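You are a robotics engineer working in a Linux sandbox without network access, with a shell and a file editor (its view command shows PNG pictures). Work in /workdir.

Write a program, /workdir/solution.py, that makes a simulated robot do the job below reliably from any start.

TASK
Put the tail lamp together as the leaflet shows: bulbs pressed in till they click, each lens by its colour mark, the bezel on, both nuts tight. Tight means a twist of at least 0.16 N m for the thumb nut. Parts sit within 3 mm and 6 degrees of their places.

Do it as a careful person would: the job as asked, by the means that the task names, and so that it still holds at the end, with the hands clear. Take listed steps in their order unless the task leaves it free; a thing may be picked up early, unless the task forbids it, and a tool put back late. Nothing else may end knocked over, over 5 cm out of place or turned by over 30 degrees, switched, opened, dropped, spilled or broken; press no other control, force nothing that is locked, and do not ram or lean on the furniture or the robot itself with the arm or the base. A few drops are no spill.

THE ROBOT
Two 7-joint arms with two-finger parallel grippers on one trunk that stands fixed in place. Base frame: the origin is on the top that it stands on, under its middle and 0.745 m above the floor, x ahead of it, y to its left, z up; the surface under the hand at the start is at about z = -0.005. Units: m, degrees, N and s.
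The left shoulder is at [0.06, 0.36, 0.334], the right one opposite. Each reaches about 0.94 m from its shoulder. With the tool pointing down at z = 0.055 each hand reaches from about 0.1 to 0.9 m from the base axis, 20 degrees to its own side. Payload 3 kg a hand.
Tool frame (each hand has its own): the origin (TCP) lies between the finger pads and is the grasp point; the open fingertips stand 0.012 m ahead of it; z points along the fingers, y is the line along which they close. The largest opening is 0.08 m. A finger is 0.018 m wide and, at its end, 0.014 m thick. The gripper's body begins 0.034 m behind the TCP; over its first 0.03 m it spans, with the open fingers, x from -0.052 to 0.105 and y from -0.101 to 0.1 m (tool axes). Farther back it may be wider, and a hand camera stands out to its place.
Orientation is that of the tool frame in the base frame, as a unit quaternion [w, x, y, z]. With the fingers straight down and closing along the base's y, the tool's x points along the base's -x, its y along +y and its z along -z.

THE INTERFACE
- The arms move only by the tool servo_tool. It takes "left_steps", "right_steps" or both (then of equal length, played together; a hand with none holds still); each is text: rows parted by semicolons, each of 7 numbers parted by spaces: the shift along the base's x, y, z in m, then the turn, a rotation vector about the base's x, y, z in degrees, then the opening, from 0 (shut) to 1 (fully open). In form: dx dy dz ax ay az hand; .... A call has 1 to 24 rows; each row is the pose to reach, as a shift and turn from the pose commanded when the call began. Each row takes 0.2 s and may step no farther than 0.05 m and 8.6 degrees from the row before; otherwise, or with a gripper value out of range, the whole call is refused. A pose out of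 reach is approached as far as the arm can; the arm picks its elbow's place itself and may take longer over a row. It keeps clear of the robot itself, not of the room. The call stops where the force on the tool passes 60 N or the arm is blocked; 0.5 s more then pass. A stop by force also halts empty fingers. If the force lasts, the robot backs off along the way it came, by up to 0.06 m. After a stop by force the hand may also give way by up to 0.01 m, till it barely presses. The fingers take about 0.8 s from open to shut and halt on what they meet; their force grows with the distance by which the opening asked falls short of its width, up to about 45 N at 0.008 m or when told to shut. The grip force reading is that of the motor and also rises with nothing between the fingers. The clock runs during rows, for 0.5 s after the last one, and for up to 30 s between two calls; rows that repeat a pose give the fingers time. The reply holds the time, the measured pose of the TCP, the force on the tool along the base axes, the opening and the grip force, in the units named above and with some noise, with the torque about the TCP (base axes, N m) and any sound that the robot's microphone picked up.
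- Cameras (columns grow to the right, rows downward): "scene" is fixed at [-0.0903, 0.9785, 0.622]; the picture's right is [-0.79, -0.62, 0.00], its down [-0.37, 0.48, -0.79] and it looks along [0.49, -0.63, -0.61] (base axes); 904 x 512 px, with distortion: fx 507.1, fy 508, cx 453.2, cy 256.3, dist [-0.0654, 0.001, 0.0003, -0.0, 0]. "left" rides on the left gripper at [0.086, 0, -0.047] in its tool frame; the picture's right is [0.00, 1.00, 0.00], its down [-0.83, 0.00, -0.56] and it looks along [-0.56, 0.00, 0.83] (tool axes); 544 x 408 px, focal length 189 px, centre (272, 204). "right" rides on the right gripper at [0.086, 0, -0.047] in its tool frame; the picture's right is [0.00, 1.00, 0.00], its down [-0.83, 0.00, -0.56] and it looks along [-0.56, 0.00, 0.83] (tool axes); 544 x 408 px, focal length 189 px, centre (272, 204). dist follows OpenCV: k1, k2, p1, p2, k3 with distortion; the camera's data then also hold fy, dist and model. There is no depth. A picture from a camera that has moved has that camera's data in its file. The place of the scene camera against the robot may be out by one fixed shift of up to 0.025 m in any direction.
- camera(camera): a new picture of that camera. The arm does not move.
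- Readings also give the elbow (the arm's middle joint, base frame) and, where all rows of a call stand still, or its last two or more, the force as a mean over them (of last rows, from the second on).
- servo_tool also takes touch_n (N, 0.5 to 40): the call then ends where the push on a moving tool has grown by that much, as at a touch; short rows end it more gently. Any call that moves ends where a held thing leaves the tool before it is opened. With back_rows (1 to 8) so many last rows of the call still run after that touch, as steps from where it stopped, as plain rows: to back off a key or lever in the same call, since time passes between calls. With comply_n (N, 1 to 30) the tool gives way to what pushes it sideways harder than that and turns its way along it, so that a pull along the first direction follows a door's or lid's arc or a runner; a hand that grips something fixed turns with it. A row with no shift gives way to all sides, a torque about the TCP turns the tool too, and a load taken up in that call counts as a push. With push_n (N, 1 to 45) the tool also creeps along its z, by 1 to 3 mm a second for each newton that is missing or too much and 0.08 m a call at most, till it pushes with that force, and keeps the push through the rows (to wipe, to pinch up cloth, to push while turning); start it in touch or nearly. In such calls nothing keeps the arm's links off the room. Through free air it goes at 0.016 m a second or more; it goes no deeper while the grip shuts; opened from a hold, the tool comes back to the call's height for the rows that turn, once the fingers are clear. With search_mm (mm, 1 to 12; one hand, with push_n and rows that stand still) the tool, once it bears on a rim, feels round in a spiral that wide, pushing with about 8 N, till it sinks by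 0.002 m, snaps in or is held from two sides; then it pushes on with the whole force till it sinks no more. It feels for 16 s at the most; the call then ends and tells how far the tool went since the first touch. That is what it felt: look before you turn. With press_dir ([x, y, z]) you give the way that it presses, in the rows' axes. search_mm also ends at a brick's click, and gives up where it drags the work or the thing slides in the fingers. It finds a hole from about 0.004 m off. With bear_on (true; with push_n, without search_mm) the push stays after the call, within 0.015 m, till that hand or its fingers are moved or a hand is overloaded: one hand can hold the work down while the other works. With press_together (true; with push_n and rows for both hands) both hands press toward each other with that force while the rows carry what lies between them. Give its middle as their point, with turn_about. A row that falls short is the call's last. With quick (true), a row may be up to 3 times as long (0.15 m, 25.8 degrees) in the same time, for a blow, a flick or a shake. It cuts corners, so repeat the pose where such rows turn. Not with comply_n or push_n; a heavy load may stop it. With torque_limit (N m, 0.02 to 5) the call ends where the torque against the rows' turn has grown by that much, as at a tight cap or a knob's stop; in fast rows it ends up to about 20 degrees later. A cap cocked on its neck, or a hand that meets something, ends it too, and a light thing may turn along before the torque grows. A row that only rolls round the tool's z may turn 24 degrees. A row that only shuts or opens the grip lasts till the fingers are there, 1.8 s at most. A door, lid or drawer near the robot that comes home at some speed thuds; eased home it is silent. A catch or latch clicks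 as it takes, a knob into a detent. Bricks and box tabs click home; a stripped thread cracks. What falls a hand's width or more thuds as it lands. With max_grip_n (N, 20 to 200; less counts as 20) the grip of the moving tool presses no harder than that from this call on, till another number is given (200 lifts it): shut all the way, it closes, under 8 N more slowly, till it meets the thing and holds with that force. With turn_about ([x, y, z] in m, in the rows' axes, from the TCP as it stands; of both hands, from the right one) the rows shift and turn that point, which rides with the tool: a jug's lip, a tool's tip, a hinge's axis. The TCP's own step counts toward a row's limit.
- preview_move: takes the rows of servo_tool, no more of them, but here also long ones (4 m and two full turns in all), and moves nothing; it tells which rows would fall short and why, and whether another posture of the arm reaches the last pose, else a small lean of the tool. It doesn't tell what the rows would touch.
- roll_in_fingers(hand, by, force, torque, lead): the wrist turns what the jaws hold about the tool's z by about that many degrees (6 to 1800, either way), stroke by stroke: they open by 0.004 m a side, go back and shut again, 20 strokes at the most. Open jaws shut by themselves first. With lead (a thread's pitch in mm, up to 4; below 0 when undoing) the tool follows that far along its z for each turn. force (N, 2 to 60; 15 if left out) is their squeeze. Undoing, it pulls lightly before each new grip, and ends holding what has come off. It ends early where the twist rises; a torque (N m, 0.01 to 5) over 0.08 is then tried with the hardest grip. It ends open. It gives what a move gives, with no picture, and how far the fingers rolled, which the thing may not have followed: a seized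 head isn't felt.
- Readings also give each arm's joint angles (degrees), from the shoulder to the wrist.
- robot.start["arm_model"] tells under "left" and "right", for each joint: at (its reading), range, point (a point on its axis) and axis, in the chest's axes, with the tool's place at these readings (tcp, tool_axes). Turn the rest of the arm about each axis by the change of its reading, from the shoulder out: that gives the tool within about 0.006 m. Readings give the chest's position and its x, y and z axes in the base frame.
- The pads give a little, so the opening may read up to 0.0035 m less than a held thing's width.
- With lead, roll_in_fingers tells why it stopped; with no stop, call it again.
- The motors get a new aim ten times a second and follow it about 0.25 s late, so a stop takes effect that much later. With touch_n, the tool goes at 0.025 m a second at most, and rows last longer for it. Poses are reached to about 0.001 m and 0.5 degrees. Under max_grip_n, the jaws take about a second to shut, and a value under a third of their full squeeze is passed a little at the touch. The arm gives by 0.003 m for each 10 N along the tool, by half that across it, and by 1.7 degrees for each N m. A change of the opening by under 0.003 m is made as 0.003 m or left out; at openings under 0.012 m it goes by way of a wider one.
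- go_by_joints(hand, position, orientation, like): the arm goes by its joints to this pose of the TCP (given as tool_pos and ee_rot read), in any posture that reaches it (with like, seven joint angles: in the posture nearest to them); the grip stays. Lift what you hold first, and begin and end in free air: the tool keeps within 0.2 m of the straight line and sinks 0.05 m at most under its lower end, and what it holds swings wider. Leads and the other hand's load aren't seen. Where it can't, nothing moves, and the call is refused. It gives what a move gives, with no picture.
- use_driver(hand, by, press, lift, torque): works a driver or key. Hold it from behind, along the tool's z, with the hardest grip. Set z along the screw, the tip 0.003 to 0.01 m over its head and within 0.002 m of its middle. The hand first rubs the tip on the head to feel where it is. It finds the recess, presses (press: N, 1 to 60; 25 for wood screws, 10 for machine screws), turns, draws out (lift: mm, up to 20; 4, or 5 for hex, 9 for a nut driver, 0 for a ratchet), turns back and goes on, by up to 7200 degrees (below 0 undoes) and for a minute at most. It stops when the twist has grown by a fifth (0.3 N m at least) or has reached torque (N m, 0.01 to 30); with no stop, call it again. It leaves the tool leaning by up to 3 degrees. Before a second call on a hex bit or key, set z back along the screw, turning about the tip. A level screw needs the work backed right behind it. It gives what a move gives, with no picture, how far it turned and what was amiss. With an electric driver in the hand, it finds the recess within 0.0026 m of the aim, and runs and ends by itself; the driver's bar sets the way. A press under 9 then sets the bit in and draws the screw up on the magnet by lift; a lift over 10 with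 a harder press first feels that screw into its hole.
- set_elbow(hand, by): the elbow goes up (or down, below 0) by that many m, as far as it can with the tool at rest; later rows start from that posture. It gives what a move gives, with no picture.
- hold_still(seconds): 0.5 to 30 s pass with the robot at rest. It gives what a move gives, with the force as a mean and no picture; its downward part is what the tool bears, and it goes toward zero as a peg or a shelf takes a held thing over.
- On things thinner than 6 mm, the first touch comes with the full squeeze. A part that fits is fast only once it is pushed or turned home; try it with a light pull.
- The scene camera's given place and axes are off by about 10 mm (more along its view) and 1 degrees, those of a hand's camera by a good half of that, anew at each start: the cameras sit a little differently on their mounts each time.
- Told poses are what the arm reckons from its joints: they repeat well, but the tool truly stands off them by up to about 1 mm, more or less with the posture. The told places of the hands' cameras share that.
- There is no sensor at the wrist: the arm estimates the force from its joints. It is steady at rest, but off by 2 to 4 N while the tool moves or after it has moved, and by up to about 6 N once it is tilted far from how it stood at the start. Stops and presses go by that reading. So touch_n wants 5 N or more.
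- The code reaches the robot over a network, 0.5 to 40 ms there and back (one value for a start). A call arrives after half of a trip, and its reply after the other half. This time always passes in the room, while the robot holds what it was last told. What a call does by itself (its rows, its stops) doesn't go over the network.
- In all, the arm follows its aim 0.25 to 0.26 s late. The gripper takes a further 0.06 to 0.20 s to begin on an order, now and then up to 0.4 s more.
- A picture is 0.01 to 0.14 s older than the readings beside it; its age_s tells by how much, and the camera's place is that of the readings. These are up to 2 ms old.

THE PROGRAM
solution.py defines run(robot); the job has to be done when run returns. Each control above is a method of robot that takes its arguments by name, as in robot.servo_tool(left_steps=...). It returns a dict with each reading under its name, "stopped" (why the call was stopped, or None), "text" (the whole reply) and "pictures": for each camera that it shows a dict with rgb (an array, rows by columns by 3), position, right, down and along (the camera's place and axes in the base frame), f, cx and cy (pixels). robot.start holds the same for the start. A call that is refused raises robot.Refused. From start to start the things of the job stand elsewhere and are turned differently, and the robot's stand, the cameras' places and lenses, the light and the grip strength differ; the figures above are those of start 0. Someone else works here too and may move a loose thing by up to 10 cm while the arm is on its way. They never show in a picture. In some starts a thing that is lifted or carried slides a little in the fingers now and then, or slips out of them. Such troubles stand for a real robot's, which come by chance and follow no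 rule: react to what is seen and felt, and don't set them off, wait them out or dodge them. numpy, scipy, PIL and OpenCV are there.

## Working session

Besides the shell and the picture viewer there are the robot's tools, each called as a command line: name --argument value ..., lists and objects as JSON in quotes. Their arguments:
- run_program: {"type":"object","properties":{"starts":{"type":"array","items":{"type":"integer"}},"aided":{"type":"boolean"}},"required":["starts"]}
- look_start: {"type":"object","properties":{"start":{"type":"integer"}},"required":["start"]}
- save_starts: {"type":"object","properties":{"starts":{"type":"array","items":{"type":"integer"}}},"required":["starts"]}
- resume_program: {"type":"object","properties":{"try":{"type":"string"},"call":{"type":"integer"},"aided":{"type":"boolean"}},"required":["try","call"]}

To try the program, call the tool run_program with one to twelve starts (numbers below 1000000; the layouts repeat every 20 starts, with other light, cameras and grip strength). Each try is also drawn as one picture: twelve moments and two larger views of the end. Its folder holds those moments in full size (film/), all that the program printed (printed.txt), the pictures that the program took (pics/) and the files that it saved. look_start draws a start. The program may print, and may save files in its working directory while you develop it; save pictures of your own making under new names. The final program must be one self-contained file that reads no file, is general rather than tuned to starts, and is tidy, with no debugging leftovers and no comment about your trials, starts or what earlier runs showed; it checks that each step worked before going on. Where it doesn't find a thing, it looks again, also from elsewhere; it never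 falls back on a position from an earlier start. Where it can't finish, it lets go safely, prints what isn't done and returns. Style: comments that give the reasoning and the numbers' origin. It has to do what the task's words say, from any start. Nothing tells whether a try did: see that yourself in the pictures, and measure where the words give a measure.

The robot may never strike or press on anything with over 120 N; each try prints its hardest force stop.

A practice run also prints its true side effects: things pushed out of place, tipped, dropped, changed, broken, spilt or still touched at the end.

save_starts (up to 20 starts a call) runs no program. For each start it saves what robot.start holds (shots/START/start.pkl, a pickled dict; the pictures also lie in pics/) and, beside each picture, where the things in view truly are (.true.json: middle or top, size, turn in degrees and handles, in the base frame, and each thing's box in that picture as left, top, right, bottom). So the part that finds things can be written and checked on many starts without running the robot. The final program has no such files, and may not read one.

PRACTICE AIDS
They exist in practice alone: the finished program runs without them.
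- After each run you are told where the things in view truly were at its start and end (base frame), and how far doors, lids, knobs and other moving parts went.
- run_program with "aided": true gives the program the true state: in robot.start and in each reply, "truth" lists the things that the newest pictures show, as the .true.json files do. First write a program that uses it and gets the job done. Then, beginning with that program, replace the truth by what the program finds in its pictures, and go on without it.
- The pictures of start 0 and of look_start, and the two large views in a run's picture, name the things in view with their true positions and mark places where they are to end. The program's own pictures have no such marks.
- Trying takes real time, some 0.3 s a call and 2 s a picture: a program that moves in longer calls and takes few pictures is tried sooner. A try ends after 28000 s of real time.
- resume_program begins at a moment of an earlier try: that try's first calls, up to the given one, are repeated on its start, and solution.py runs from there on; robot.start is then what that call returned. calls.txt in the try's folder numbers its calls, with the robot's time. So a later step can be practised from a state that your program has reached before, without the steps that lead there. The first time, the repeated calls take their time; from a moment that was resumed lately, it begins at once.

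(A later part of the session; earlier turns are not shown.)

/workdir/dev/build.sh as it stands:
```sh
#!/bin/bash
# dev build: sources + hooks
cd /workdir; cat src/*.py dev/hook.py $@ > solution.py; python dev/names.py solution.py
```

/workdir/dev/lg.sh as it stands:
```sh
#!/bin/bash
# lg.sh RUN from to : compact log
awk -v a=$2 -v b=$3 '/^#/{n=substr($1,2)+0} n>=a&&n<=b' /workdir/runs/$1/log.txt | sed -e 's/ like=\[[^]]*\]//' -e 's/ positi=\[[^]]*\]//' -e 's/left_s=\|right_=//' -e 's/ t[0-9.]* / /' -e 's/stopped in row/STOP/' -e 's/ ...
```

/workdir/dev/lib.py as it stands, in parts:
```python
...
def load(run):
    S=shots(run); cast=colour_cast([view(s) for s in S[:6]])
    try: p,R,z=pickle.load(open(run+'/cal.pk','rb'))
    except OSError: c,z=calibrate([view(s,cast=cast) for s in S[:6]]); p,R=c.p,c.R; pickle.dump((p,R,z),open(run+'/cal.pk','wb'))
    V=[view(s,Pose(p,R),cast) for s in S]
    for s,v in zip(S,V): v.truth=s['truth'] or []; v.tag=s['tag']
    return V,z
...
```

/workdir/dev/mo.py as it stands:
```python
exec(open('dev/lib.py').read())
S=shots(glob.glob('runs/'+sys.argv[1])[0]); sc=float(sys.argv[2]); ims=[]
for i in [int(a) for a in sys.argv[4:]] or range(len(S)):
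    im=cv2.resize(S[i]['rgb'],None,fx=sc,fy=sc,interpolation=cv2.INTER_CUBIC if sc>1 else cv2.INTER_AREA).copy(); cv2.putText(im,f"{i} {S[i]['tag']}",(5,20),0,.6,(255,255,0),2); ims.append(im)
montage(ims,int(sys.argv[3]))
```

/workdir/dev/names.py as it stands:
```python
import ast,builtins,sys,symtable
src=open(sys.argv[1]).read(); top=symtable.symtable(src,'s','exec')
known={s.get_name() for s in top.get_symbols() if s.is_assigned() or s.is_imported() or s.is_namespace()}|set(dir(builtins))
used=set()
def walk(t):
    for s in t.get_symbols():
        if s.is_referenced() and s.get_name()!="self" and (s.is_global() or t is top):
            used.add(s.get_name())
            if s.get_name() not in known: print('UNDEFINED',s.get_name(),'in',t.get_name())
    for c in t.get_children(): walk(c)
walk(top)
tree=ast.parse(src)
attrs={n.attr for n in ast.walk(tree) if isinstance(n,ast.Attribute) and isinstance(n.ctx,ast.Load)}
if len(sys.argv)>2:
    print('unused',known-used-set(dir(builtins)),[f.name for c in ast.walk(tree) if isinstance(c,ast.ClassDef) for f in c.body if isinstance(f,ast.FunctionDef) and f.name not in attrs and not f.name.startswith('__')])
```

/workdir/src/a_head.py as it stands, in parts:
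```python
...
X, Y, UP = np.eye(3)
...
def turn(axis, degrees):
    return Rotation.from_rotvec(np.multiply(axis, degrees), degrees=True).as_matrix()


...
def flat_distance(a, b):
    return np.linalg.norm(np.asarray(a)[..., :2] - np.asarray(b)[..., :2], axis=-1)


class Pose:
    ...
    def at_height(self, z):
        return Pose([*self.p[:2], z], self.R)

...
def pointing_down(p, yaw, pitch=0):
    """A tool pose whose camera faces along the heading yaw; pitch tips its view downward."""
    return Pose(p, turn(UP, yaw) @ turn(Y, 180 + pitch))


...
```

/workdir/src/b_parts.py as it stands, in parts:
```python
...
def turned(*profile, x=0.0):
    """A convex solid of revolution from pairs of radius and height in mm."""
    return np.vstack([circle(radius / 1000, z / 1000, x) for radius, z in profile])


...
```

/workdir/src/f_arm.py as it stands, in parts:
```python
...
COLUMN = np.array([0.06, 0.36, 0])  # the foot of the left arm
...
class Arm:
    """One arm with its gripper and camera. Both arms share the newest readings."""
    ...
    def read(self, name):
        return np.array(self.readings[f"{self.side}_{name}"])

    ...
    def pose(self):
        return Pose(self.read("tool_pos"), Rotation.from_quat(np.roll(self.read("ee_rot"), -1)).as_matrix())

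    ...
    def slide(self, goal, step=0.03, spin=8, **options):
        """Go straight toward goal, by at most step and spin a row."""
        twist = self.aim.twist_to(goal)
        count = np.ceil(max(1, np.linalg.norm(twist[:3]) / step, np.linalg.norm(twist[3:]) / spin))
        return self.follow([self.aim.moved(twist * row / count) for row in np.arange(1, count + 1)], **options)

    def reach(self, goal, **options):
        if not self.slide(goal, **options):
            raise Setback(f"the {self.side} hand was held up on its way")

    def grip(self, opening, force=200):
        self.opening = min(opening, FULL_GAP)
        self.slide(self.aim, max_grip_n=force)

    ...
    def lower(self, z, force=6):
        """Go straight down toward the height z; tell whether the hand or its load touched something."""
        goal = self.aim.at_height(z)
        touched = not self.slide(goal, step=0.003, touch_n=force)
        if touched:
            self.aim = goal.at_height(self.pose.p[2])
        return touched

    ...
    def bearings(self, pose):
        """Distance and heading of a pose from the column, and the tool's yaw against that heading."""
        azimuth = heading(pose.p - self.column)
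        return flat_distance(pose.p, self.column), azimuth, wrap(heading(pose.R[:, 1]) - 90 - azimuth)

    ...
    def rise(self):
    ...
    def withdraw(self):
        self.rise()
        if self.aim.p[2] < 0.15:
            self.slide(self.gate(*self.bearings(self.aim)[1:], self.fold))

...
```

```bash
cd /workdir && ls runs/040_start18; grep -l roll_ runs/*/calls.txt; grep -h "roll_" runs/*/log.txt runs/*/printed.txt 2>/dev/null | cut -c1-420 | tail -40
```

```text
calls.txt
film
film.png
log.txt
pics
printed.txt
shots.pk
solution.py
runs/005_start5/calls.txt
runs/006_start5/calls.txt
runs/007_start5/calls.txt
runs/008_start5/calls.txt
runs/009_start5/calls.txt
-- roll_in_fingers {'by': 720, 'force': 15, 'torque': 0.2, 'lead': 1} None 
-- roll_in_fingers {'by': 720, 'force': 15, 'torque': 0.2, 'lead': 1} None 
-- roll_in_fingers {'by': 720, 'force': 15, 'torque': 0.2, 'lead': 1} the twist at the wrist rose to the torque asked for 
-- roll_in_fingers {'by': 720, 'force': 15, 'torque': 0.2, 'lead': 1} the twist at the wrist rose to the torque asked for 
-- roll_in_fingers {'by': 60, 'force': 15, 'torque': 0.3, 'lead': 1} None 
-- roll_in_fingers {'by': 60, 'force': 15, 'torque': 0.5, 'lead': 1} None 
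-- roll_in_fingers {'by': 120, 'force': 60, 'torque': 1.0, 'lead': 1} None 
-- roll_in_fingers {'by': 720, 'force': 15, 'torque': 0.2, 'lead': 1} the jaws are shut, and hold nothing 
```

```bash
cd /workdir && for r in 005 006 007 008 009; do echo == $r; grep -A6 "roll_" runs/${r}_start5/printed.txt | cut -c1-330 | grep -v "^right_\|^chest" | head -40; done; tail -5 runs/040_start18/printed.txt; tail -3 runs/040_start18/calls.txt
```

```text
== 005
-- roll_in_fingers {'by': 720, 'force': 15, 'torque': 0.2, 'lead': 1} the jaws are shut, and hold nothing 
 time_s: 94.4 | left_tool_pos: [0.4041, 0.2358, 0.0457] | left_ee_rot: [0.002, 0.924, 0.383, 0.001] | left_wrist_force: [-0.3, -0.8, 1.9] | left_mean force: [-0.24, -0.92, 2.0] | left_torque: [0.15, -0.03, -0.19] | left_finger_gap: 0.0 | left_finger_force: 24.8 | left_joint angles: [71.2, 19.2, -38.9, 156.1, 55.0, 14.6, -155.2] 
[{'name': 'lamp body', 'centre': [0.327, 0.157, 0.014], 'size': [0.256, 0.096, 0.038], 'yaw': -134.0, 'tilt': 0, 'foot_top_z': [-0.005, 0.033]}, {'name': 'thumb nut', 'centre': [0.365, 0.451, 0.008], 'size': [0.024, 0.024, 0.018], 'yaw': -96.0, 'tilt': 0, 'foot_top_z': [-0.001, 0.017]}, {'name': 'thumb nut', 'centre': [0.311, -0
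== 006
== 007
== 008
== 009
calls 1972 shots 100 cpu 61
1970 2880.0 s go_by_joints
1971 2881.3 s go_by_joints
1972 2883.1 s go_by_joints
```

```bash
cd /workdir && for r in 006 007 008 009; do echo == $r; ls runs/${r}_start5; grep -h -A3 "roll" runs/${r}_start5/*.txt | cut -c1-520 | grep -v "^right_\|^chest" | head -24; done
```

```text
== 006
calls.txt
film
film.png
log.txt
pics
printed.txt
shots.pkl
solution.py
46 99.4 s roll_in_fingers
47 99.4 s camera
48 148.6 s roll_in_fingers
49 148.7 s camera
50 212.3 s roll_in_fingers
51 212.3 s camera
52 259.2 s roll_in_fingers
53 259.3 s camera
--
-- roll_in_fingers {'by': 720, 'force': 15, 'torque': 0.2, 'lead': 1} None 
 time_s: 99.4 | left_tool_pos: [0.4037, 0.2359, 0.0419] | left_ee_rot: [0.002, 0.925, 0.381, -0.008] | left_wrist_force: [-0.6, 0.2, 1.4] | left_mean force: [-0.54, 0.23, 1.28] | left_torque: [0.0, 0.01, -0.13] | left_finger_gap: 0.0356 | left_finger_force: 0.0 | left_joint angles: [-6.7, 15.0, 19.1, 158.8, -28.1, 8.7, -95.5] | fingers rolled: 720.0 | strokes: 6
[{'name': 'lamp body', 'centre': [0.328, 0.159, 0.014], 'size': [0.256, 0.096, 0.038], 'yaw': -134.0, 'tilt': 0, 'foot_top_z': [-0.005, 0.033]}, {'name': 'thumb nut', 'centre': [0.365, 0.451, 0.008], 'size': [0.024, 0.024, 0.018], 'yaw': -96.0, 'tilt': 0, 'foot_top_z': [-0.001, 0.017]}, {'name': 'thumb nut', 'centre': [0.403, 0.236, 0.035], 'size': [0.024, 0.024, 0.018], 'yaw': -150.0, 'tilt': 0, 'foot_top_z': [0.026, 0.044]}]
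-- roll_in_fingers {'by': 720, 'force': 15, 'torque': 0.2, 'lead': 1} None 
 time_s: 148.6 | left_tool_pos: [0.4022, 0.2372, 0.0394] | left_ee_rot: [0.003, 0.925, 0.379, -0.014] | left_wrist_force: [1.2, -0.8, -0.2] | left_mean force: [1.17, -0.63, -0.22] | left_torque: [0.1, 0.25, -0.12] | left_finger_gap: 0.0356 | left_finger_force: 0.1 | left_joint angles: [-16.0, 16.9, 25.9, 157.7, -37.4, 10.3, -89.5] | fingers rolled: 720.0 | strokes: 6
[{'name': 'lamp body', 'centre': [0.327, 0.16, 0.014], 'size': [0.256, 0.096, 0.038], 'yaw': -134.0, 'tilt': 0, 'foot_top_z': [-0.005, 0.033]}, {'name': 'thumb nut', 'centre': [0.365, 0.451, 0.008], 'size': [0.024, 0.024, 0.018], 'yaw': -96.0, 'tilt': 0, 'foot_top_z': [-0.001, 0.017]}, {'name': 'thumb nut', 'centre': [0.402, 0.237, 0.033], 'size': [0.024, 0.024, 0.018], 'yaw': -150.0, 'tilt': 0, 'foot_top_z': [0.024, 0.042]}]
-- roll_in_fingers {'by': 720, 'force': 15, 'torque': 0.2, 'lead': 1} the twist at the wrist rose to the torque asked for 
 time_s: 212.3 | left_tool_pos: [0.4011, 0.2393, 0.0372] | left_ee_rot: [0.005, 0.886, 0.463, -0.014] | left_wrist_force: [1.5, 0.0, 2.0] | left_mean force: [1.26, 0.15, 1.87] | left_torque: [-0.1, 0.26, -0.21] | left_finger_gap: 0.0354 | left_finger_force: 0.2 | left_joint angles: [-16.3, 17.4, 25.3, 157.9, -39.3, 9.4, -77.9] | fingers rolled: 683.0 | strokes: 8 | stopped: the twist at the wrist rose to the torque asked for
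[{'name': 'lamp body', 'centre': [0.326, 0.16, 0.014], 'size': [0.256, 0.096, 0.038], 'yaw': -133.0, 'tilt': 0, 'foot_top_z': [-0.005, 0.033]}, {'name': 'thumb nut', 'centre': [0.365, 0.451, 0.008], 'size': [0.024, 0.024, 0.018], 'yaw': -96.0, 'tilt': 0, 'foot_top_z': [-0.001, 0.017]}, {'name': 'thumb nut', 'centre': [0.401, 0.239, 0.031], 'size': [0.024, 0.024, 0.018], 'yaw': -140.0, 'tilt': 0, 'foot_top_z': [0.022, 0.04]}]
-- roll_in_fingers {'by': 720, 'force': 15, 'torque': 0.2, 'lead': 1} the twist at the wrist rose to the torque asked for 
 time_s: 259.2 | left_tool_pos: [0.4005, 0.2397, 0.0386] | left_ee_rot: [-0.001, 0.582, 0.813, -0.004] | left_wrist_force: [-0.4, 1.3, 1.3] | left_mean force: [-0.35, 1.15, 1.12] | left_torque: [-0.17, 0.07, -0.12] | left_finger_gap: 0.0356 | left_finger_force: 0.1 | left_joint angles: [-0.2, 14.9, 13.0, 159.7, -26.1, 6.7, -32.9] | fingers rolled: 119.0 | strokes: 7 | stopped: the twist at the wrist rose to the torque asked for
[{'name': 'lamp body', 'centre': [0.326, 0.16, 0.014], 'size': [0.256, 0.096, 0.038], 'yaw': -133.0, 'tilt': 0, 'foot_top_z': [-0.005, 0.033]}, {'name': 'thumb nut', 'centre': [0.365, 0.451, 0.008], 'size': [0.024, 0.024, 0.018], 'yaw': -96.0, 'tilt': 0, 'foot_top_z': [-0.001, 0.017]}, {'name': 'thumb nut', 'centre': [0.4, 0.239, 0.031], 'size': [0.024, 0.024, 0.018], 'yaw': -140.0, 'tilt': 0, 'foot_top_z': [0.022, 0.04]}]
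== 007
calls.txt
film
film.png
log.txt
pics
printed.txt
shots.pkl
solution.py
46 99.4 s roll_in_fingers
47 99.4 s camera
48 148.6 s roll_in_fingers
49 148.7 s camera
50 212.3 s roll_in_fingers
51 213.2 s servo_tool
52 214.1 s servo_tool
53 214.2 s camera
--
69 229.2 s roll_in_fingers
70 229.2 s camera
71 235.6 s roll_in_fingers
72 235.6 s camera
--
-- roll_in_fingers {'by': 60, 'force': 15, 'torque': 0.3, 'lead': 1} None 
 time_s: 229.2 | left_tool_pos: [0.4011, 0.2389, 0.0375] | left_ee_rot: [0.008, 0.989, -0.146, -0.01] | left_wrist_force: [-0.2, -0.2, 0.6] | left_mean force: [-0.12, -0.63, 0.58] | left_torque: [0.01, 0.07, -0.01] | left_finger_gap: 0.0361 | left_finger_force: 0.0 | left_joint angles: [-31.5, 21.1, 37.9, 155.7, -54.3, 14.7, -138.7] | fingers rolled: 60.0 | strokes: 1
[('lamp body', [0.326, 0.16, 0.014], -133.0), ('thumb nut', [0.401, 0.239, 0.031], -142.0)]
-- roll_in_fingers {'by': 60, 'force': 15, 'torque': 0.5, 'lead': 1} None 
 time_s: 235.6 | left_tool_pos: [0.4007, 0.2392, 0.0378] | left_ee_rot: [0.014, 0.783, -0.621, -0.003] | left_wrist_force: [0.6, -0.4, 1.3] | left_mean force: [0.74, -0.36, 1.12] | left_torque: [0.02, 0.28, -0.02] | left_finger_gap: 0.0361 | left_finger_force: 0.0 | left_joint angles: [-42.6, 25.5, 47.1, 154.5, -63.6, 19.3, -192.7] | fingers rolled: 60.0 | strokes: 1
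[('lamp body', [0.326, 0.16, 0.014], -133.0), ('thumb nut', [0.401, 0.239, 0.031], -142.0)]
== 008
calls.txt
film
film.png
log.txt
pics
printed.txt
shots.pkl
solution.py
46 99.4 s roll_in_fingers
47 99.4 s camera
48 148.6 s roll_in_fingers
49 148.7 s camera
50 212.3 s roll_in_fingers
51 214.0 s servo_tool
52 215.0 s hold_still
53 216.1 s hold_still
== 009
calls.txt
film
film.png
log.txt
pics
printed.txt
shots.pkl
solution.py
46 99.4 s roll_in_fingers
47 99.4 s camera
48 148.6 s roll_in_fingers
49 148.7 s camera
50 212.3 s roll_in_fingers
51 214.0 s servo_tool
52 218.9 s servo_tool
53 221.0 s servo_tool
--
96 313.3 s roll_in_fingers
97 313.3 s camera
--
-- roll_in_fingers {'by': 120, 'force': 60, 'torque': 1.0, 'lead': 1} None 
 time_s: 313.3 | left_tool_pos: [0.4015, 0.2393, 0.037] | left_ee_rot: [-0.004, 0.827, -0.563, -0.013] | left_wrist_force: [0.4, -0.4, 1.8] | left_mean force: [0.35, -0.27, 1.75] | left_torque: [0.05, 0.09, -0.11] | left_finger_gap: 0.0354 | left_finger_force: 0.1 | left_joint angles: [-37.7, 23.4, 43.9, 154.4, -62.5, 19.4, -183.4] | fingers rolled: 120.0 | strokes: 2
[('lamp body', [0.327, 0.161, 0.014], -134.0), ('thumb nut', [0.401, 0.239, 0.031], -145.0)]
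```

```bash
cd /workdir && for r in runs/040*; do echo -n "$r "; grep "0 0 0 0 0 0 0\] max_gr=200" $r/log.txt | head -1 | grep -o "g0[0-9./]*"; done
cat > dev/t2.py <<'EOF'
import re
def _run(robot):
    arm=Arm(robot,'left',dict(robot.start)); arm.opening=.0306; home=arm.pose
    def nut():
        robot.camera(camera='left'); T=TRUTH['now']
        t=min([t for t in T if 'nut' in t['name']],key=lambda t:flat_distance(t['centre'],arm.pose.p)); b=[t for t in T if 'body' in t['name']]
        print('  nut',t['centre'],t['yaw'],'body',b and b[0]['yaw'], {k:v for k,v in t.items() if k not in('name','centre','size','yaw','tilt','foot_top_z','box')})
    nut()
    for g in (0,20,35,200):
        for spin in (2,4,8):
            for lim in (.1,.15,.2,.25,.3,.4):
                if g==0 and lim>.25: continue
                res=[]
                for k in range(4 if g else 8):
                    arm.reach(home.turned(spin*3))
                    if g: arm.grip(0,g)
                    arm.slide(home.turned(-spin*3+.01),spin=spin,torque_limit=lim)
                    s=arm.readings['stopped']; res.append(int(re.search(r'row (\d+)',s).group(1)) if s else 0)
                    if g: arm.grip(.0306)
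                print('  res',g,spin,lim,res)
                if not any(res): break
            nut()
EOF
dev/build.sh dev/t2.py
```

```text
runs/040_start11 g0.0/42.6
runs/040_start12 g0.0/38.6
runs/040_start14 g0.0/42.0
runs/040_start15 g0.0/21.0
runs/040_start16 g0.0/38.7
runs/040_start17 g0.0/27.3
runs/040_start18 g0.0/42.6
runs/040_start19 g0.0/27.4
```

resume_program --try "runs/040_start18" --call 596 --aided true

```text
start 18: the program ran to its end; ended at 1957 s after 861 calls; force stops 1, the hardest at 60 N; side effects: none; picture: runs/041_start18/film.png
truly, at the start (base frame, m): lamp body middle [0.312, 0.223, 0.011], turned 112.0 degrees; orange lens middle [0.405, 0.474, 0.019], turned -92.0 degrees; red lens middle [0.411, 0.644, 0.019], turned -92.0 degrees; white lens middle [0.418, 0.559, 0.019], turned -92.0 degrees; chrome bezel middle [0.38, -0.081, 0.007], turned -3.0 degrees; pearl bulb middle [0.283, 0.646, 0.007], turned -119.0 degrees; pearl bulb middle [0.363, 0.55, 0.007], turned -97.0 degrees; pearl bulb middle [0.347, 0.5, 0.007], turned 1.0 degrees; thumb nut middle [0.31, 0.464, 0.005], turned -92.0 degrees; thumb nut middle [0.356, -0.154, 0.005], turned -93.0 degrees; black parts tray middle [0.368, 0.561, -0.001], turned -92.0 degrees; tail lamp leaflet middle [0.606, 0.203, 0.124], turned -92.0 degrees; red t-shirt middle [0.307, -0.351, 0.021], its own corners (two of the hem, then the upper outer ends) [[0.329, -0.363, -0.003], [0.3, -0.347, 0.048], [0.207, -0.347, -0.003], [0.403, -0.351, -0.003]], the middle of its top edge [0.219, -0.262, -0.001], 23% lying open
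truly, at the end (base frame, m): lamp body middle [0.323, 0.221, 0.011], turned 108.0 degrees; orange lens middle [0.34, 0.168, 0.031], turned -133.0 degrees; red lens middle [0.323, 0.222, 0.031], turned 58.0 degrees; white lens middle [0.306, 0.275, 0.031], turned 26.0 degrees; chrome bezel middle [0.324, 0.221, 0.015], turned -72.0 degrees; thumb nut middle [0.31, 0.464, 0.005], turned -92.0 degrees; thumb nut middle [0.356, 0.118, 0.028], turned -73.0 degrees; black parts tray middle [0.378, -0.111, -0.001], turned -93.0 degrees; tail lamp leaflet middle [0.606, 0.203, 0.124], turned -92.0 degrees; red t-shirt middle [0.307, -0.351, 0.021], its own corners (two of the hem, then the upper outer ends) [[0.329, -0.363, -0.003], [0.3, -0.347, 0.048], [0.207, -0.347, -0.003], [0.403, -0.351, -0.003]], the middle of its top edge [0.219, -0.262, -0.001], 23% lying open; shallow basket middle [0.309, -0.338, 0.017], turned -2.0 degrees; black parts tray middle [0.368, 0.561, -0.001], turned -92.0 degrees
calls 861 shots 13 cpu 3
```

```bash
cd /workdir; ls runs | tail -3; grep -E "^  (res|nut)" runs/041_start18/log.txt | cut -c1-160
```

```text
040_start18
040_start19
041_start18
  nut [0.355, 0.119, 0.028] -57.0 body 107.0 {}
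  res 0 2 0.1 [3, 0, 0, 0, 0, 0, 0, 0]
  res 0 2 0.15 [6, 0, 4, 0, 0, 0, 0, 0]
  res 0 2 0.2 [0, 0, 0, 0, 0, 0, 0, 0]
  nut [0.355, 0.119, 0.028] -57.0 body 107.0 {}
  res 0 4 0.1 [0, 6, 0, 0, 0, 0, 0, 0]
  res 0 4 0.15 [0, 0, 0, 0, 0, 0, 0, 0]
  nut [0.355, 0.119, 0.028] -57.0 body 107.0 {}
  res 0 8 0.1 [0, 4, 3, 0, 0, 4, 0, 6]
  res 0 8 0.15 [0, 0, 0, 0, 0, 0, 0, 0]
  nut [0.355, 0.119, 0.028] -57.0 body 107.0 {}
  res 20 2 0.1 [0, 6, 3, 6]
  res 20 2 0.15 [0, 0, 6, 0]
  res 20 2 0.2 [0, 0, 0, 0]
  nut [0.355, 0.119, 0.028] -58.0 body 107.0 {}
  res 20 4 0.1 [3, 2, 3, 3]
  res 20 4 0.15 [6, 6, 6, 3]
  res 20 4 0.2 [6, 6, 6, 0]
  res 20 4 0.25 [0, 0, 6, 3]
  res 20 4 0.3 [0, 0, 0, 0]
  nut [0.355, 0.118, 0.028] -61.0 body 107.0 {}
  res 20 8 0.1 [2, 2, 2, 2]
  res 20 8 0.15 [3, 3, 3, 3]
  res 20 8 0.2 [0, 0, 3, 3]
  res 20 8 0.25 [0, 0, 0, 3]
  res 20 8 0.3 [0, 0, 0, 0]
  nut [0.355, 0.119, 0.028] -62.0 body 108.0 {}
  res 35 2 0.1 [2, 2, 2, 2]
  res 35 2 0.15 [0, 2, 0, 2]
  res 35 2 0.2 [0, 0, 0, 0]
  nut [0.355, 0.118, 0.028] -63.0 body 107.0 {}
  res 35 4 0.1 [2, 2, 2, 2]
  res 35 4 0.15 [2, 2, 2, 2]
  res 35 4 0.2 [2, 2, 2, 0]
  res 35 4 0.25 [2, 2, 2, 0]
  res 35 4 0.3 [3, 0, 3, 0]
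  res 35 4 0.4 [0, 0, 0, 0]
  nut [0.355, 0.118, 0.028] -66.0 body 107.0 {}
  res 35 8 0.1 [3, 2, 3, 3]
  res 35 8 0.15 [3, 3, 3, 3]
  res 35 8 0.2 [3, 3, 3, 6]
  res 35 8 0.25 [3, 0, 4, 3]
  res 35 8 0.3 [3, 4, 4, 3]
  res 35 8 0.4 [4, 4, 0, 0]
  nut [0.355, 0.119, 0.028] -69.0 body 108.0 {}
  res 200 2 0.1 [2, 2, 2, 2]
  res 200 2 0.15 [2, 2, 2, 2]
  res 200 2 0.2 [2, 2, 2, 2]
  res 200 2 0.25 [2, 2, 2, 2]
  res 200 2 0.3 [3, 3, 2, 3]
  res 200 2 0.4 [3, 3, 3, 3]
  nut [0.355, 0.118, 0.028] -75.0 body 107.0 {}
  res 200 4 0.1 [3, 2, 2, 2]
  res 200 4 0.15 [2, 2, 2, 2]
  res 200 4 0.2 [2, 2, 2, 2]
  res 200 4 0.25 [2, 2, 2, 2]
  res 200 4 0.3 [3, 3, 3, 3]
  res 200 4 0.4 [3, 3, 3, 3]
  nut [0.355, 0.118, 0.028] -74.0 body 107.0 {}
  res 200 8 0.1 [2, 2, 2, 2]
  res 200 8 0.15 [2, 2, 2, 2]
  res 200 8 0.2 [2, 2, 2, 2]
  res 200 8 0.25 [2, 3, 3, 3]
  res 200 8 0.3 [3, 3, 3, 3]
  res 200 8 0.4 [3, 3, 3, 3]
  nut [0.356, 0.118, 0.028] -73.0 body 108.0 {}
```

```bash
cd /workdir && dev/lg.sh 040_start12 574 587 330
```

```text
#574 go_by l -> [0.3136 0.6706 0.1392] F[0.0 0.0 0.8] Tz0.16 g0.0384/0.1 q[-49 -1 -14 160 -70 1 -84]  head pan, tilt: [32.9, 64.2]
#575 go_by l -> [0.3225 0.6432 0.1346] F[2.3 -0.4 1.2] Tz0.26 g0.0384/0.0 q[-49 1 -14 157 -95 -5 -73]  head pan, tilt: [32.9, 64.2]
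#576 go_by l -> [0.3058 0.6112 0.1242] F[1.0 -0.7 0.0] Tz0.15 g0.0384/0.1 q[-31 4 -32 154 -119 -12 -62]  head pan, tilt: [32.9, 64.2]
#577 go_by l -> [0.2614 0.5883 0.1162] F[2.3 -1.0 0.1] Tz0.16 g0.0384/0.0 q[-25 6 -39 152 -141 -19 -52]  head pan, tilt: [32.9, 64.2]
#578 go_by l -> [0.1952 0.5845 0.1191] F[2.2 -0.9 0.2] Tz0.01 g0.0384/0.1 q[-12 9 -53 150 -162 -26 -45]  head pan, tilt: [32.9, 64.2]
#579 go_by l -> [0.3242 0.3429 0.1197] F[1.6 0.8 0.4] Tz0.07 g0.0384/0.0 q[53 9 -55 150 -162 -26 -38]  head pan, tilt: [32.9, 64.2]
#580 l 4x[-0.1012 0.0065 -0.0476 0 0 0 0.48] -> [0.2224 0.3493 0.0726] F[1.4 -1.3 -1.0] Tz0.03 g0.0384/0.1 q[53 5 -63 169 -152 -10 -58]  head pan, tilt: [32.9, 64.2]
#582 shot 57
  follow 0.84 [-0.2 -0.2 -0.1]
  grasp 6.6 0.0 False [  0.163  -3.761 163.761]
#583 l 1x[-0.0002 -0.0002 -0.0001 0 0 0 0.48] -> [0.2228 0.3495 0.0729] F[0.9 -1.4 -1.8] Tz0.04 g0.0384/0.0 q[53 5 -63 169 -152 -10 -58]  head pan, tilt: [32.9, 64.2]
#584 l 1x[0 0 0 0 0 0 0.48] max_gr=200 -> [0.2228 0.3495 0.0729] F[0.9 -1.4 -1.8] Tz0.03 g0.0384/0.0 q[53 5 -63 169 -152 -10 -58]  head pan, tilt: [32.9, 64.2]
#585 l 12x[0 0 -0.0356 0 0 0 0.48] touch_=6 -> [0.2228 0.3492 0.0703] F[-0.1 -0.1 0.5] Tz0.01 g0.0384/0.0 q[49 5 -60 169 -148 -9 -63] STOP 2 (left hand): the arm was blocked (arm near  head pan, tilt: [32.9, 64.2] stops so far: 1
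Setback: something is in the way to the thumb nut.
#586 l 4x[0.1013 -0.0067 0.0497 -0 0 -0 0.48] -> [0.3242 0.3426 0.1201] F[-1.4 -1.4 -0.4] Tz0.07 g0.0384/0.1 q[65 13 -70 151 -152 -27 -50]  head pan, tilt: [32.9, 64.2] stops so far: 1
#587 go_by l -> [0.1925 0.5893 0.1202] F[1.1 -1.3 0.7] Tz0.02 g0.0384/0.0 q[-9 10 -57 150 -161 -26 -38]  head pan, tilt: [32.9, 64.2] stops so far: 1
```

```bash
cd /workdir && grep -E "^#(585|628|672|716|760) " runs/040_start12/log.txt | cut -c1-300; grep -h "grasp" runs/0[234]*/log.txt | awk '{print $0}' | grep -E "\[ *0\.1[0-9]" | sort | uniq | head -40; cat dev/env.py; python dev/mo.py 040_start12 2 1 57
```

```text
#585 t916.9 servo l left_s=12x[0 0 -0.0356 0 0 0 0.48] touch_=6 -> [0.2228 0.3492 0.0703] F[-0.1 -0.1 0.5] Tz0.01 g0.0384/0.0 q[49 5 -60 169 -148 -9 -63] stopped in row 2 (left hand): the arm was blocked (arm near  head pan, tilt: [32.9, 64.2] stops so far: 1
#628 t977.1 servo l left_s=12x[0 0 -0.0355 0 0 0 0.48] touch_=6 -> [0.2229 0.349 0.0693] F[1.5 -2.3 0.8] Tz0.19 g0.0384/0.2 q[48 6 -59 169 -148 -9 -62] stopped in row 3 (left hand): the arm was blocked (arm near  head pan, tilt: [32.9, 64.2] stops so far: 2
#672 t1036.8 servo l left_s=12x[0 0 -0.0356 0 0 0 0.48] touch_=6 -> [0.2231 0.3495 0.0692] F[1.5 -0.4 -0.7] Tz0.07 g0.0384/0.1 q[48 6 -59 169 -148 -9 -63] stopped in row 3 (left hand): the arm was blocked (arm near  head pan, tilt: [32.9, 64.2] stops so far: 3
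#716 t1097.1 servo l left_s=12x[0 0 -0.0356 0 0 0 0.48] touch_=6 -> [0.2234 0.3492 0.0691] F[0.1 -1.5 -0.3] Tz0.06 g0.0384/0.0 q[47 6 -58 169 -147 -9 -65] stopped in row 3 (left hand): the arm was blocked (arm near  head pan, tilt: [32.9, 64.2] stops so far: 4
#760 t1157.0 servo l left_s=12x[0 0 -0.0355 0 0 0 0.48] touch_=6 -> [0.2231 0.3493 0.0689] F[1.0 -0.5 0.2] Tz0.01 g0.0384/0.0 q[48 6 -59 169 -148 -9 -63] stopped in row 3 (left hand): the arm was blocked (arm near  head pan, tilt: [32.9, 64.2] stops so far: 5
  grasp -2.2 6.5 False [  0.181  52.244 157.756]
  grasp -5.5 6.5 False [  0.18  -13.217 153.217]
  grasp 1.0 5.5 True [  0.186  30.346 173.052]
  grasp 5.0 0.0 False [   0.197   47.319 -127.319]
  grasp 6.6 0.0 False [  0.163  -3.746 163.746]
  grasp 6.6 0.0 False [  0.163  -3.761 163.761]
  grasp 6.6 0.0 False [  0.163  -3.784 163.784]
  grasp 6.6 0.0 False [  0.164  -3.712 163.712]
  grasp 6.6 0.0 False [  0.164  -3.81  163.81 ]
import pickle,sys
exec(open('dev/base0.py').read()); exec(open('dev/kin.py').read())
from scipy.optimize import least_squares
np.set_printoptions(suppress=True,precision=3,linewidth=200)
st=pickle.load(open('shots/0/start.pkl','rb')); K={h:Kin(st,h) for h in('left','right')}
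def ik(h,p,R,seed,w=None):
    k=K[h]; w=np.full(7,.002) if w is None else w
    def res(q):
        t,Q,_,_=k.fk(q); return np.r_[(t-p)*1e3,Rot.from_matrix(R@Q.T).as_rotvec(degrees=True)*5,(q-seed)*w]
    r=least_squares(res,np.clip(seed,k.lim[:,0]+2,k.lim[:,1]-2),bounds=(k.lim[:,0]+1,k.lim[:,1]-1),max_nfev=200); return r.x,np.linalg.norm(r.fun[:6])
```

View /workdir/runs/040_start12/film.png

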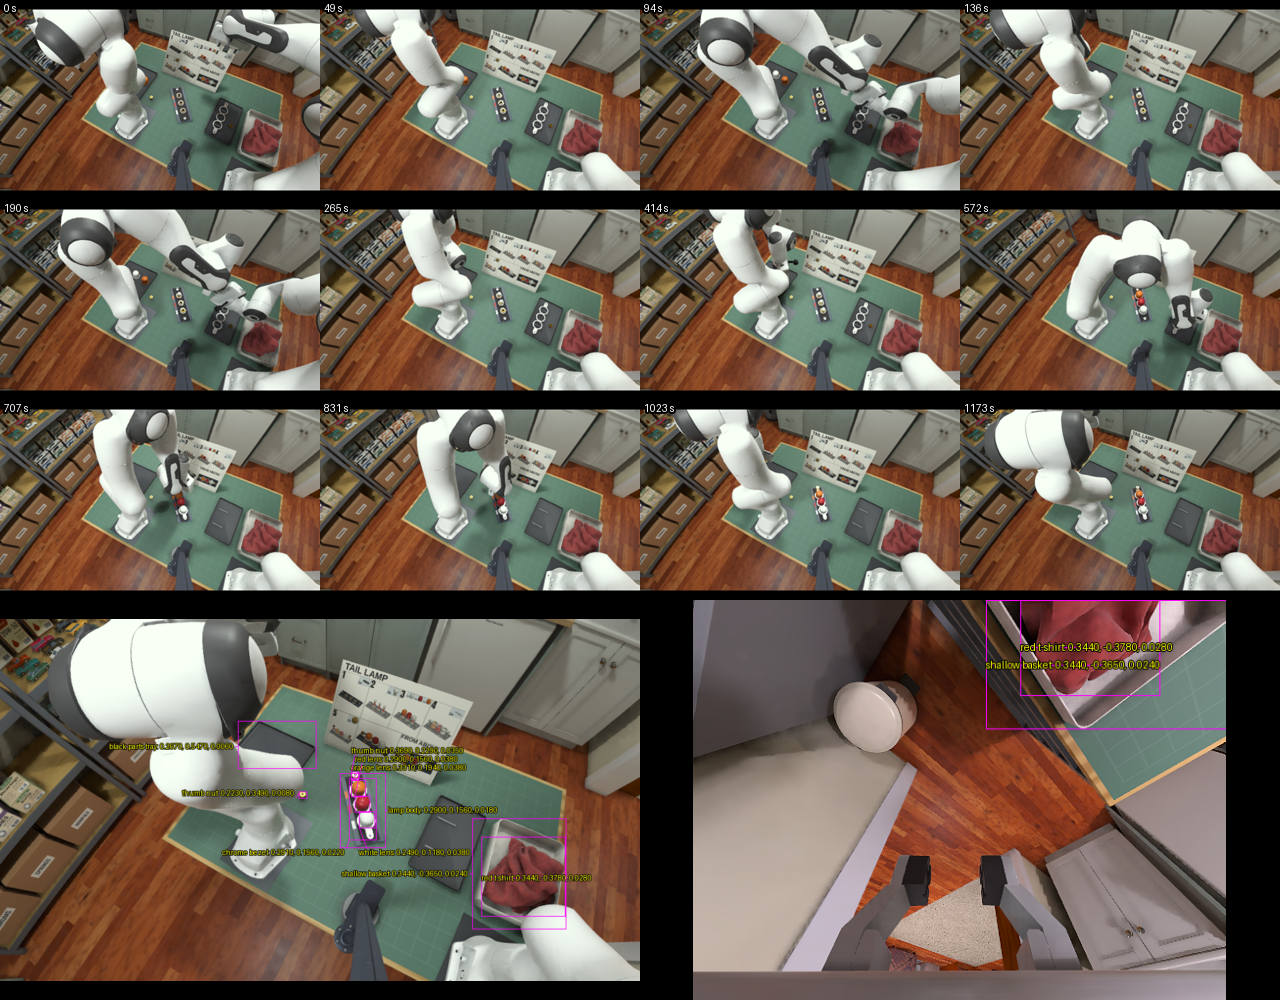

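```bash
cd /workdir && cat > dev/t2.py <<'EOF'
def _run(robot):
    arm=Arm(robot,'left',dict(robot.start)); arm.opening=.0384; home=arm.pose
    for k in range(6):
        if not arm.lower(.017): break
        print(arm.readings['text'])
    arm.rise()
    print(arm.readings['text'])
    arm.slide(home.at_height(.037),step=.01)
    arm.lower(.017)
    arm.rise()
    arm.withdraw()
EOF
dev/build.sh dev/t2.py; python - <<'EOF'
import pickle
st=pickle.load(open('/workdir/shots/0/start.pkl','rb')); print(st['arm_model']['left']['range'])
EOF
```

```text
[[-164.0, 164.0], [-99.0, 99.0], [-164.0, 164.0], [6.0, 174.0], [-164.0, 164.0], [-33.0, 179.0], [-209.0, 119.0]]
```

resume_program --try "runs/040_start12" --call 584 --aided true

```text
start 12: the program ran to its end; ended at 928 s after 11 calls; force stops 0; side effects: none; picture: runs/042_start12/film.png
truly, at the start (base frame, m): lamp body middle [0.29, 0.156, 0.018], turned -138.0 degrees; orange lens middle [0.31, 0.464, 0.026], turned -88.0 degrees; red lens middle [0.304, 0.634, 0.026], turned -88.0 degrees; white lens middle [0.317, 0.549, 0.026], turned -88.0 degrees; chrome bezel middle [0.337, -0.109, 0.014], turned 2.0 degrees; pearl bulb middle [0.142, 0.602, 0.014], turned -132.0 degrees; pearl bulb middle [0.181, 0.559, 0.014], turned 77.0 degrees; pearl bulb middle [0.229, 0.531, 0.014], turned 127.0 degrees; thumb nut middle [0.223, 0.349, 0.008], turned 131.0 degrees; thumb nut middle [0.319, -0.184, 0.012], turned -88.0 degrees; tail lamp leaflet middle [0.568, 0.21, 0.131], turned -84.0 degrees; black parts tray middle [0.267, 0.547, 0.006], turned -88.0 degrees; black parts tray middle [0.338, -0.139, 0.006], turned -88.0 degrees
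truly, at the end (base frame, m): lamp body middle [0.29, 0.156, 0.018], turned -137.0 degrees; orange lens middle [0.331, 0.194, 0.038], turned 169.0 degrees; red lens middle [0.29, 0.156, 0.038], turned -100.0 degrees; white lens middle [0.249, 0.118, 0.038], turned 158.0 degrees; chrome bezel middle [0.291, 0.156, 0.022], turned -138.0 degrees; pearl bulb middle [0.331, 0.194, 0.035], turned -137.0 degrees; pearl bulb middle [0.29, 0.156, 0.035], turned 53.0 degrees; pearl bulb middle [0.248, 0.118, 0.035], turned 54.0 degrees; thumb nut middle [0.223, 0.349, 0.008], turned 131.0 degrees; thumb nut middle [0.369, 0.229, 0.035], turned -125.0 degrees; black parts tray middle [0.267, 0.547, 0.006], turned -88.0 degrees; tail lamp leaflet middle [0.568, 0.21, 0.131], turned -84.0 degrees; red t-shirt middle [0.344, -0.378, 0.028], its own corners (two of the hem, then the upper outer ends) [[0.367, -0.386, 0.004], [0.337, -0.375, 0.055], [0.244, -0.387, 0.004], [0.439, -0.365, 0.004]], the middle of its top edge [0.244, -0.301, 0.006], 23% lying open; shallow basket middle [0.344, -0.365, 0.024], turned 6.0 degrees
calls 11 shots 0 cpu 0
```

```bash
cd /workdir && grep -E "^#|^stopped|joints allow" runs/042_start12/log.txt | sed 's/head pan.*//' | cut -c1-400
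```

```text
#1 t917.0 servo l left_s=19x[0 0 -0.0558 0 0 0 0.48] touch_=6 -> [0.2231 0.3491 0.0692] F[1.1 -0.2 0.8] Tz-0.03 g0.0384/0.1 q[47 6 -59 169 -147 -9 -64] stopped in row 3 (left hand): the arm was blocked (arm near  
left joints allow a turn about the tool's z of: [20.0, 0.0]
stopped in row 3 (left hand): the arm was blocked (arm near the robot's body); the commanded pose is now the measured one
#2 t918.1 servo l left_s=18x[0 0 -0.0522 0 0 0 0.48] touch_=6 -> [0.2231 0.3491 0.0692] F[1.8 0.8 -0.3] Tz-0.03 g0.0384/0.1 q[47 6 -59 170 -147 -9 -64] stopped in row 2 (left hand): the arm was blocked (arm near  
left joints allow a turn about the tool's z of: [20.0, 0.0]
stopped in row 2 (left hand): the arm was blocked (arm near the robot's body); the commanded pose is now the measured one
#3 t919.2 servo l left_s=18x[0 0 -0.0522 0 0 0 0.48] touch_=6 -> [0.2231 0.3491 0.0691] F[1.5 -0.9 -0.2] Tz-0.05 g0.0384/0.0 q[47 6 -59 170 -147 -9 -64] stopped in row 2 (left hand): the arm was blocked (arm near  
left joints allow a turn about the tool's z of: [20.0, 0.0]
stopped in row 2 (left hand): the arm was blocked (arm near the robot's body); the commanded pose is now the measured one
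#4 t920.3 servo l left_s=18x[0 0 -0.0521 0 0 0 0.48] touch_=6 -> [0.2231 0.3491 0.0691] F[1.5 -1.3 -0.2] Tz-0.09 g0.0384/0.1 q[47 6 -59 170 -147 -9 -65] stopped in row 2 (left hand): the arm was blocked (arm near  
left joints allow a turn about the tool's z of: [20.0, 0.0]
stopped in row 2 (left hand): the arm was blocked (arm near the robot's body); the commanded pose is now the measured one
#5 t921.4 servo l left_s=18x[0 0 -0.0521 0 0 0 0.48] touch_=6 -> [0.2231 0.3492 0.069] F[-0.2 -1.0 -0.1] Tz-0.11 g0.0384/0.1 q[47 6 -59 170 -147 -9 -65] stopped in row 2 (left hand): the arm was blocked (arm near  
left joints allow a turn about the tool's z of: [20.0, 0.0]
stopped in row 2 (left hand): the arm was blocked (arm near the robot's body); the commanded pose is now the measured one
#6 t922.4 servo l left_s=18x[0 0 -0.052 0 0 0 0.48] touch_=6 -> [0.2231 0.3492 0.069] F[-0.2 -0.9 -0.1] Tz-0.1 g0.0384/0.0 q[47 6 -59 170 -147 -9 -65] stopped in row 1 (left hand): the arm was blocked (arm near  
left joints allow a turn about the tool's z of: [20.0, 0.0]
stopped in row 1 (left hand): the arm was blocked (arm near the robot's body); the commanded pose is now the measured one
#7 t923.1 servo l left_s=1x[0 0 0.0032 0 0 0 0.48] -> [0.2231 0.3493 0.0721] F[0.2 -0.6 -1.5] Tz-0.21 g0.0384/0.1 q[52 5 -62 169 -150 -10 -59]  
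left joints allow a turn about the tool's z of: [20.0, 0.0]
#8 t924.3 servo l left_s=4x[0 0 -0.0352 0 0 0 0.48] -> [0.2231 0.3493 0.072] F[0.1 -0.5 -1.5] Tz-0.2 g0.0384/0.1 q[52 5 -62 169 -150 -10 -59] stopped in row 1 (left hand): the arm was blocked (arm near  
#9 t925.6 servo l left_s=19x[0 0 -0.055 0 0 0 0.48] touch_=6 -> [0.2232 0.3493 0.0694] F[0.7 -0.7 0.5] Tz-0.08 g0.0384/0.1 q[48 6 -59 169 -147 -9 -64] stopped in row 3 (left hand): the arm was blocked (arm near  
#10 t926.3 servo l left_s=1x[0 0 0.0029 0 0 0 0.48] -> [0.2231 0.349 0.0723] F[-0.2 -1.6 -1.7] Tz-0.08 g0.0384/0.1 q[52 5 -62 169 -151 -10 -59]  
#11 t927.7 servo l left_s=4x[0.1013 -0.0066 0.0477 0.15 0.21 -0 0.48] -> [0.3245 0.3424 0.1205] F[-0.5 -1.0 -1.6] Tz0.0 g0.0384/0.2 q[65 14 -70 151 -152 -28 -50]  
```

```bash
cd /workdir && cat > dev/t2.py <<'EOF'
def _run(robot):
    arm=Arm(robot,'left',dict(robot.start)); arm.opening=.0384; home=arm.pose
    for az in (-25,-4):
      for yaw in (180,165):
        for pitch in (0,-6,-12,-16):
            P=lambda r,z:pointing_down(COLUMN+turn(UP,az)@[r,0,z],az+yaw,pitch)
            arm.slide(P(.2,.09)); arm.slide(P(.2,.065 if az<-10 else .035))
            arm.slide(P(.11,.065 if az<-10 else .035),step=.004,touch_n=6)
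            print('  res',az,yaw,pitch,np.round(arm.bearings(arm.pose),3),arm.pose.p[2],arm.read('joint angles'),(arm.readings['stopped'] or '')[30:90])
            arm.slide(P(.2,.065 if az<-10 else .035))
            arm.slide(P(.2,.09))
EOF
dev/build.sh dev/t2.py
```

```text
(no output)
```

resume_program --try "runs/040_start12" --call 584

```text
start 12: the program ran to its end; ended at 1028 s after 80 calls; force stops 0; side effects: none; picture: runs/043_start12/film.png
truly, at the start (base frame, m): lamp body middle [0.29, 0.156, 0.018], turned -138.0 degrees; orange lens middle [0.31, 0.464, 0.026], turned -88.0 degrees; red lens middle [0.304, 0.634, 0.026], turned -88.0 degrees; white lens middle [0.317, 0.549, 0.026], turned -88.0 degrees; chrome bezel middle [0.337, -0.109, 0.014], turned 2.0 degrees; pearl bulb middle [0.142, 0.602, 0.014], turned -132.0 degrees; pearl bulb middle [0.181, 0.559, 0.014], turned 77.0 degrees; pearl bulb middle [0.229, 0.531, 0.014], turned 127.0 degrees; thumb nut middle [0.223, 0.349, 0.008], turned 131.0 degrees; thumb nut middle [0.319, -0.184, 0.012], turned -88.0 degrees; tail lamp leaflet middle [0.568, 0.21, 0.131], turned -84.0 degrees; black parts tray middle [0.267, 0.547, 0.006], turned -88.0 degrees; black parts tray middle [0.338, -0.139, 0.006], turned -88.0 degrees
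truly, at the end (base frame, m): lamp body middle [0.29, 0.156, 0.018], turned -137.0 degrees; orange lens middle [0.331, 0.194, 0.038], turned 169.0 degrees; red lens middle [0.29, 0.156, 0.038], turned -100.0 degrees; white lens middle [0.249, 0.118, 0.038], turned 158.0 degrees; chrome bezel middle [0.291, 0.156, 0.022], turned -138.0 degrees; thumb nut middle [0.223, 0.349, 0.008], turned 131.0 degrees; thumb nut middle [0.369, 0.229, 0.035], turned -125.0 degrees; black parts tray middle [0.267, 0.547, 0.006], turned -88.0 degrees; tail lamp leaflet middle [0.568, 0.21, 0.131], turned -84.0 degrees; red t-shirt middle [0.344, -0.378, 0.028], its own corners (two of the hem, then the upper outer ends) [[0.367, -0.386, 0.004], [0.337, -0.375, 0.055], [0.244, -0.387, 0.004], [0.439, -0.365, 0.004]], the middle of its top edge [0.244, -0.301, 0.006], 23% lying open; shallow basket middle [0.344, -0.365, 0.024], turned 6.0 degrees
calls 80 shots 0 cpu 0
```

```bash
cd /workdir && grep -E "^  res" runs/043_start12/log.txt | cut -c1-200
```

```text
  res -25 180 0 [   0.164  -25.238 -179.72 ] 0.0651 [  61.5    6.4  -52.2  169.4 -144.6   -8.3  -50.7]  the arm was blocked (arm near the robot's body); the comman
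  res -25 180 -6 [  0.152 -24.928 179.928] 0.0649 [  65.1   11.6  -53.2  167.2 -145.9  -13.8  -46.8] 
  res -25 180 -12 [  0.146 -24.986 179.92 ] 0.0651 [  64.9   17.3  -51.3  164.1 -145.4  -20.1  -45.7] 
  res -25 180 -16 [  0.142 -25.066 179.982] 0.0653 [  57.8   19.5  -41.1  160.7 -152.5  -23.1  -35.5] 
  res -25 165 0 [  0.159 -24.936 165.313] 0.0649 [  51.8    5.4  -40.6  169.1 -152.    -7.6  -56.1] 
  res -25 165 -6 [  0.154 -24.884 164.83 ] 0.0644 [  65.    11.7  -49.8  166.1 -150.6  -13.5  -53.8] 
  res -25 165 -12 [  0.149 -25.033 164.948] 0.0651 [  70.2   18.1  -51.6  162.9 -149.4  -19.8  -51.6] 
  res -25 165 -16 [  0.144 -25.022 164.841] 0.0647 [  71.8   21.9  -50.6  161.  -149.7  -23.3  -48.8] 
  res -4 180 0 [  0.155  -3.917 179.904] 0.0354 [ -22.9   11.1    5.7  170.4 -142.1    1.8  -59.1] 
  res -4 180 -6 [   0.15    -4.091 -179.945] 0.0351 [   9.9   13.3  -27.1  170.8 -125.9   -4.5  -75.1] 
  res -4 180 -12 [  0.144  -3.862 179.962] 0.035 [  28.3   21.2  -39.9  165.6 -131.3  -14.2  -63.9] 
  res -4 180 -16 [   0.14    -4.135 -179.87 ] 0.0353 [  26.2   24.5  -32.7  160.5 -144.3  -18.1  -45.8] 
  res -4 165 0 [  0.157  -3.904 165.017] 0.0349 [ -16.8   11.5    2.7  169.2 -146.9    1.1  -66.2] 
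  res -4 165 -6 [  0.152  -3.922 164.901] 0.0343 [  17.2   15.2  -28.5  167.5 -136.7   -6.   -73.1] 
  res -4 165 -12 [  0.146  -3.916 164.927] 0.0356 [  35.1   21.9  -40.   163.5 -139.3  -14.   -63.9] 
  res -4 165 -16 [  0.143  -4.171 165.093] 0.0352 [  38.5   25.5  -39.8  160.8 -142.8  -17.7  -56.9] 
```

```bash
cd /workdir && grep -E "touch_" runs/043_start12/log.txt | sed 's/head pan.*\]//' | cut -c1-420 | head -4;  grep -E "touch_" runs/043_start12/log.txt | sed -n 7p| cut -c1-520; cat dev/kin.py
```

```text
#3 t920.2 servo l left_s=23x[-0.0816 0.038 0 0 0 0 0.48] touch_=6 -> [0.2085 0.29 0.0651] F[1.3 -1.8 0.0] Tz-0.02 g0.0384/0.1 q[62 6 -52 169 -145 -8 -51] stopped in row 11 (left hand): the arm was blocked (arm near  stops so far: 1
#8 t926.8 servo l left_s=23x[-0.0816 0.038 0 0 0 0 0.48] touch_=6 -> [0.1977 0.296 0.0649] F[1.5 -1.4 0.3] Tz0.04 g0.0384/0.1 q[65 12 -53 167 -146 -14 -47]  left hand out of reach, approached as far as the arm can: row 14 (row 14: the arm would meet the robot's body; short by 0.006 m and 0.0 degrees)  stops so far: 1
#13 t933.5 servo l left_s=23x[-0.0816 0.038 0 -0 0 0 0.48] touch_=6 -> [0.1924 0.2983 0.0651] F[2.7 -1.3 0.1] Tz-0.08 g0.0384/0.1 q[65 17 -51 164 -145 -20 -46]  left hand out of reach, approached as far as the arm can: row 15 (row 15: the arm would meet the robot's body; short by 0.005 m and 0.0 degrees)  stops so far: 1
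#18 t940.4 servo l left_s=23x[-0.0816 0.038 0 0 0 0 0.48] touch_=6 -> [0.1885 0.2999 0.0653] F[2.3 -1.7 -0.6] Tz-0.01 g0.0384/0.1 q[58 20 -41 161 -152 -23 -36]  left hand out of reach, approached as far as the arm can: row 16 (row 16: the arm would meet the robot's body; short by 0.004 m and 0.0 degrees)  stops so far: 1
#33 t959.8 servo l left_s=23x[-0.0816 0.038 0 0 0 0 0.48] touch_=6 -> [0.1949 0.297 0.0651] F[2.8 -2.7 -1.0] Tz0.05 g0.0384/0.1 q[70 18 -52 163 -149 -20 -52]  left hand out of reach, approached as far as the arm can: row 14 (row 14: the arm would meet the robot's body; short by 0.003 m and 0.0 degrees) head pan, tilt: [32.9, 64.2] stops so far: 1
class Kin:
    def __init__(s,start,h):
        m=start['arm_model'][h]; s.at=np.array(m['at']); s.lim=np.array(m['range']); c=np.array(start['chest position'])
        s.pt=np.array(m['point'])+c; s.ax=np.array(m['axis']); s.ax/=np.linalg.norm(s.ax,axis=1)[:,None]; s.tcp=np.array(m['tcp'])+c; s.R0=np.array(m['tool_axes']).T; s.sg=s.ax[0,2]
    def fk(s,q):
        R=np.eye(3); t=np.zeros(3); P=[];A=[]
        Rs=Rot.from_rotvec(s.ax*np.radians(np.array(q)-s.at)[:,None]).as_matrix()
        for i in range(7):
            P.append(R@s.pt[i]+t); A.append(R@s.ax[i]); t=t+R@(s.pt[i]-Rs[i]@s.pt[i]); R=R@Rs[i]
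        return R@s.tcp+t,R@s.R0,np.array(P),np.array(A)
    def ik(s,p,R,q=None,q3=0):
        if q is None:
            az=np.degrees(np.arctan2(p[1]-s.pt[0,1],p[0]-s.pt[0,0])); best=None
            for q7 in (-150,-45,60):
                r=s.ik(p,R,np.array([s.sg*az,10,q3,130,0,40,q7]))
                if best is None or r[1]<best[1]: best=r
            return best
        q=np.array(q,float)
        for i in range(80):
            t,Q,P,A=s.fk(q); e=np.r_[p-t,.3*Rot.from_matrix(R@Q.T).as_rotvec()]
            if np.linalg.norm(e)<1e-5: break
            J=np.c_[np.cross(A,t-P),.3*A].T; J[:,2]=0
            d=np.degrees(J.T@np.linalg.solve(J@J.T+1e-4*np.eye(6),e)); q=np.clip(q+d/max(1,abs(d).max()/20),s.lim[:,0]+3,s.lim[:,1]-3)
        return q,np.linalg.norm(e)
```

```bash
cd /workdir && ls shots | tr '\n' ' '; ls shots/0 shots/0/pics; df -h /workdir | tail -1; du -sh runs
```

```text
0 1 10 11 12 13 14 15 16 17 18 19 2 3 4 5 6 7 8 9 shots/0:
pics
start.pkl

shots/0/pics:
000_left.json
000_left.png
000_left.true.json
000_right.json
000_right.png
000_right.true.json
000_scene.json
000_scene.png
000_scene.true.json
/dev/vda        252G  4.0G   78G   5% /
2.4G	runs
```

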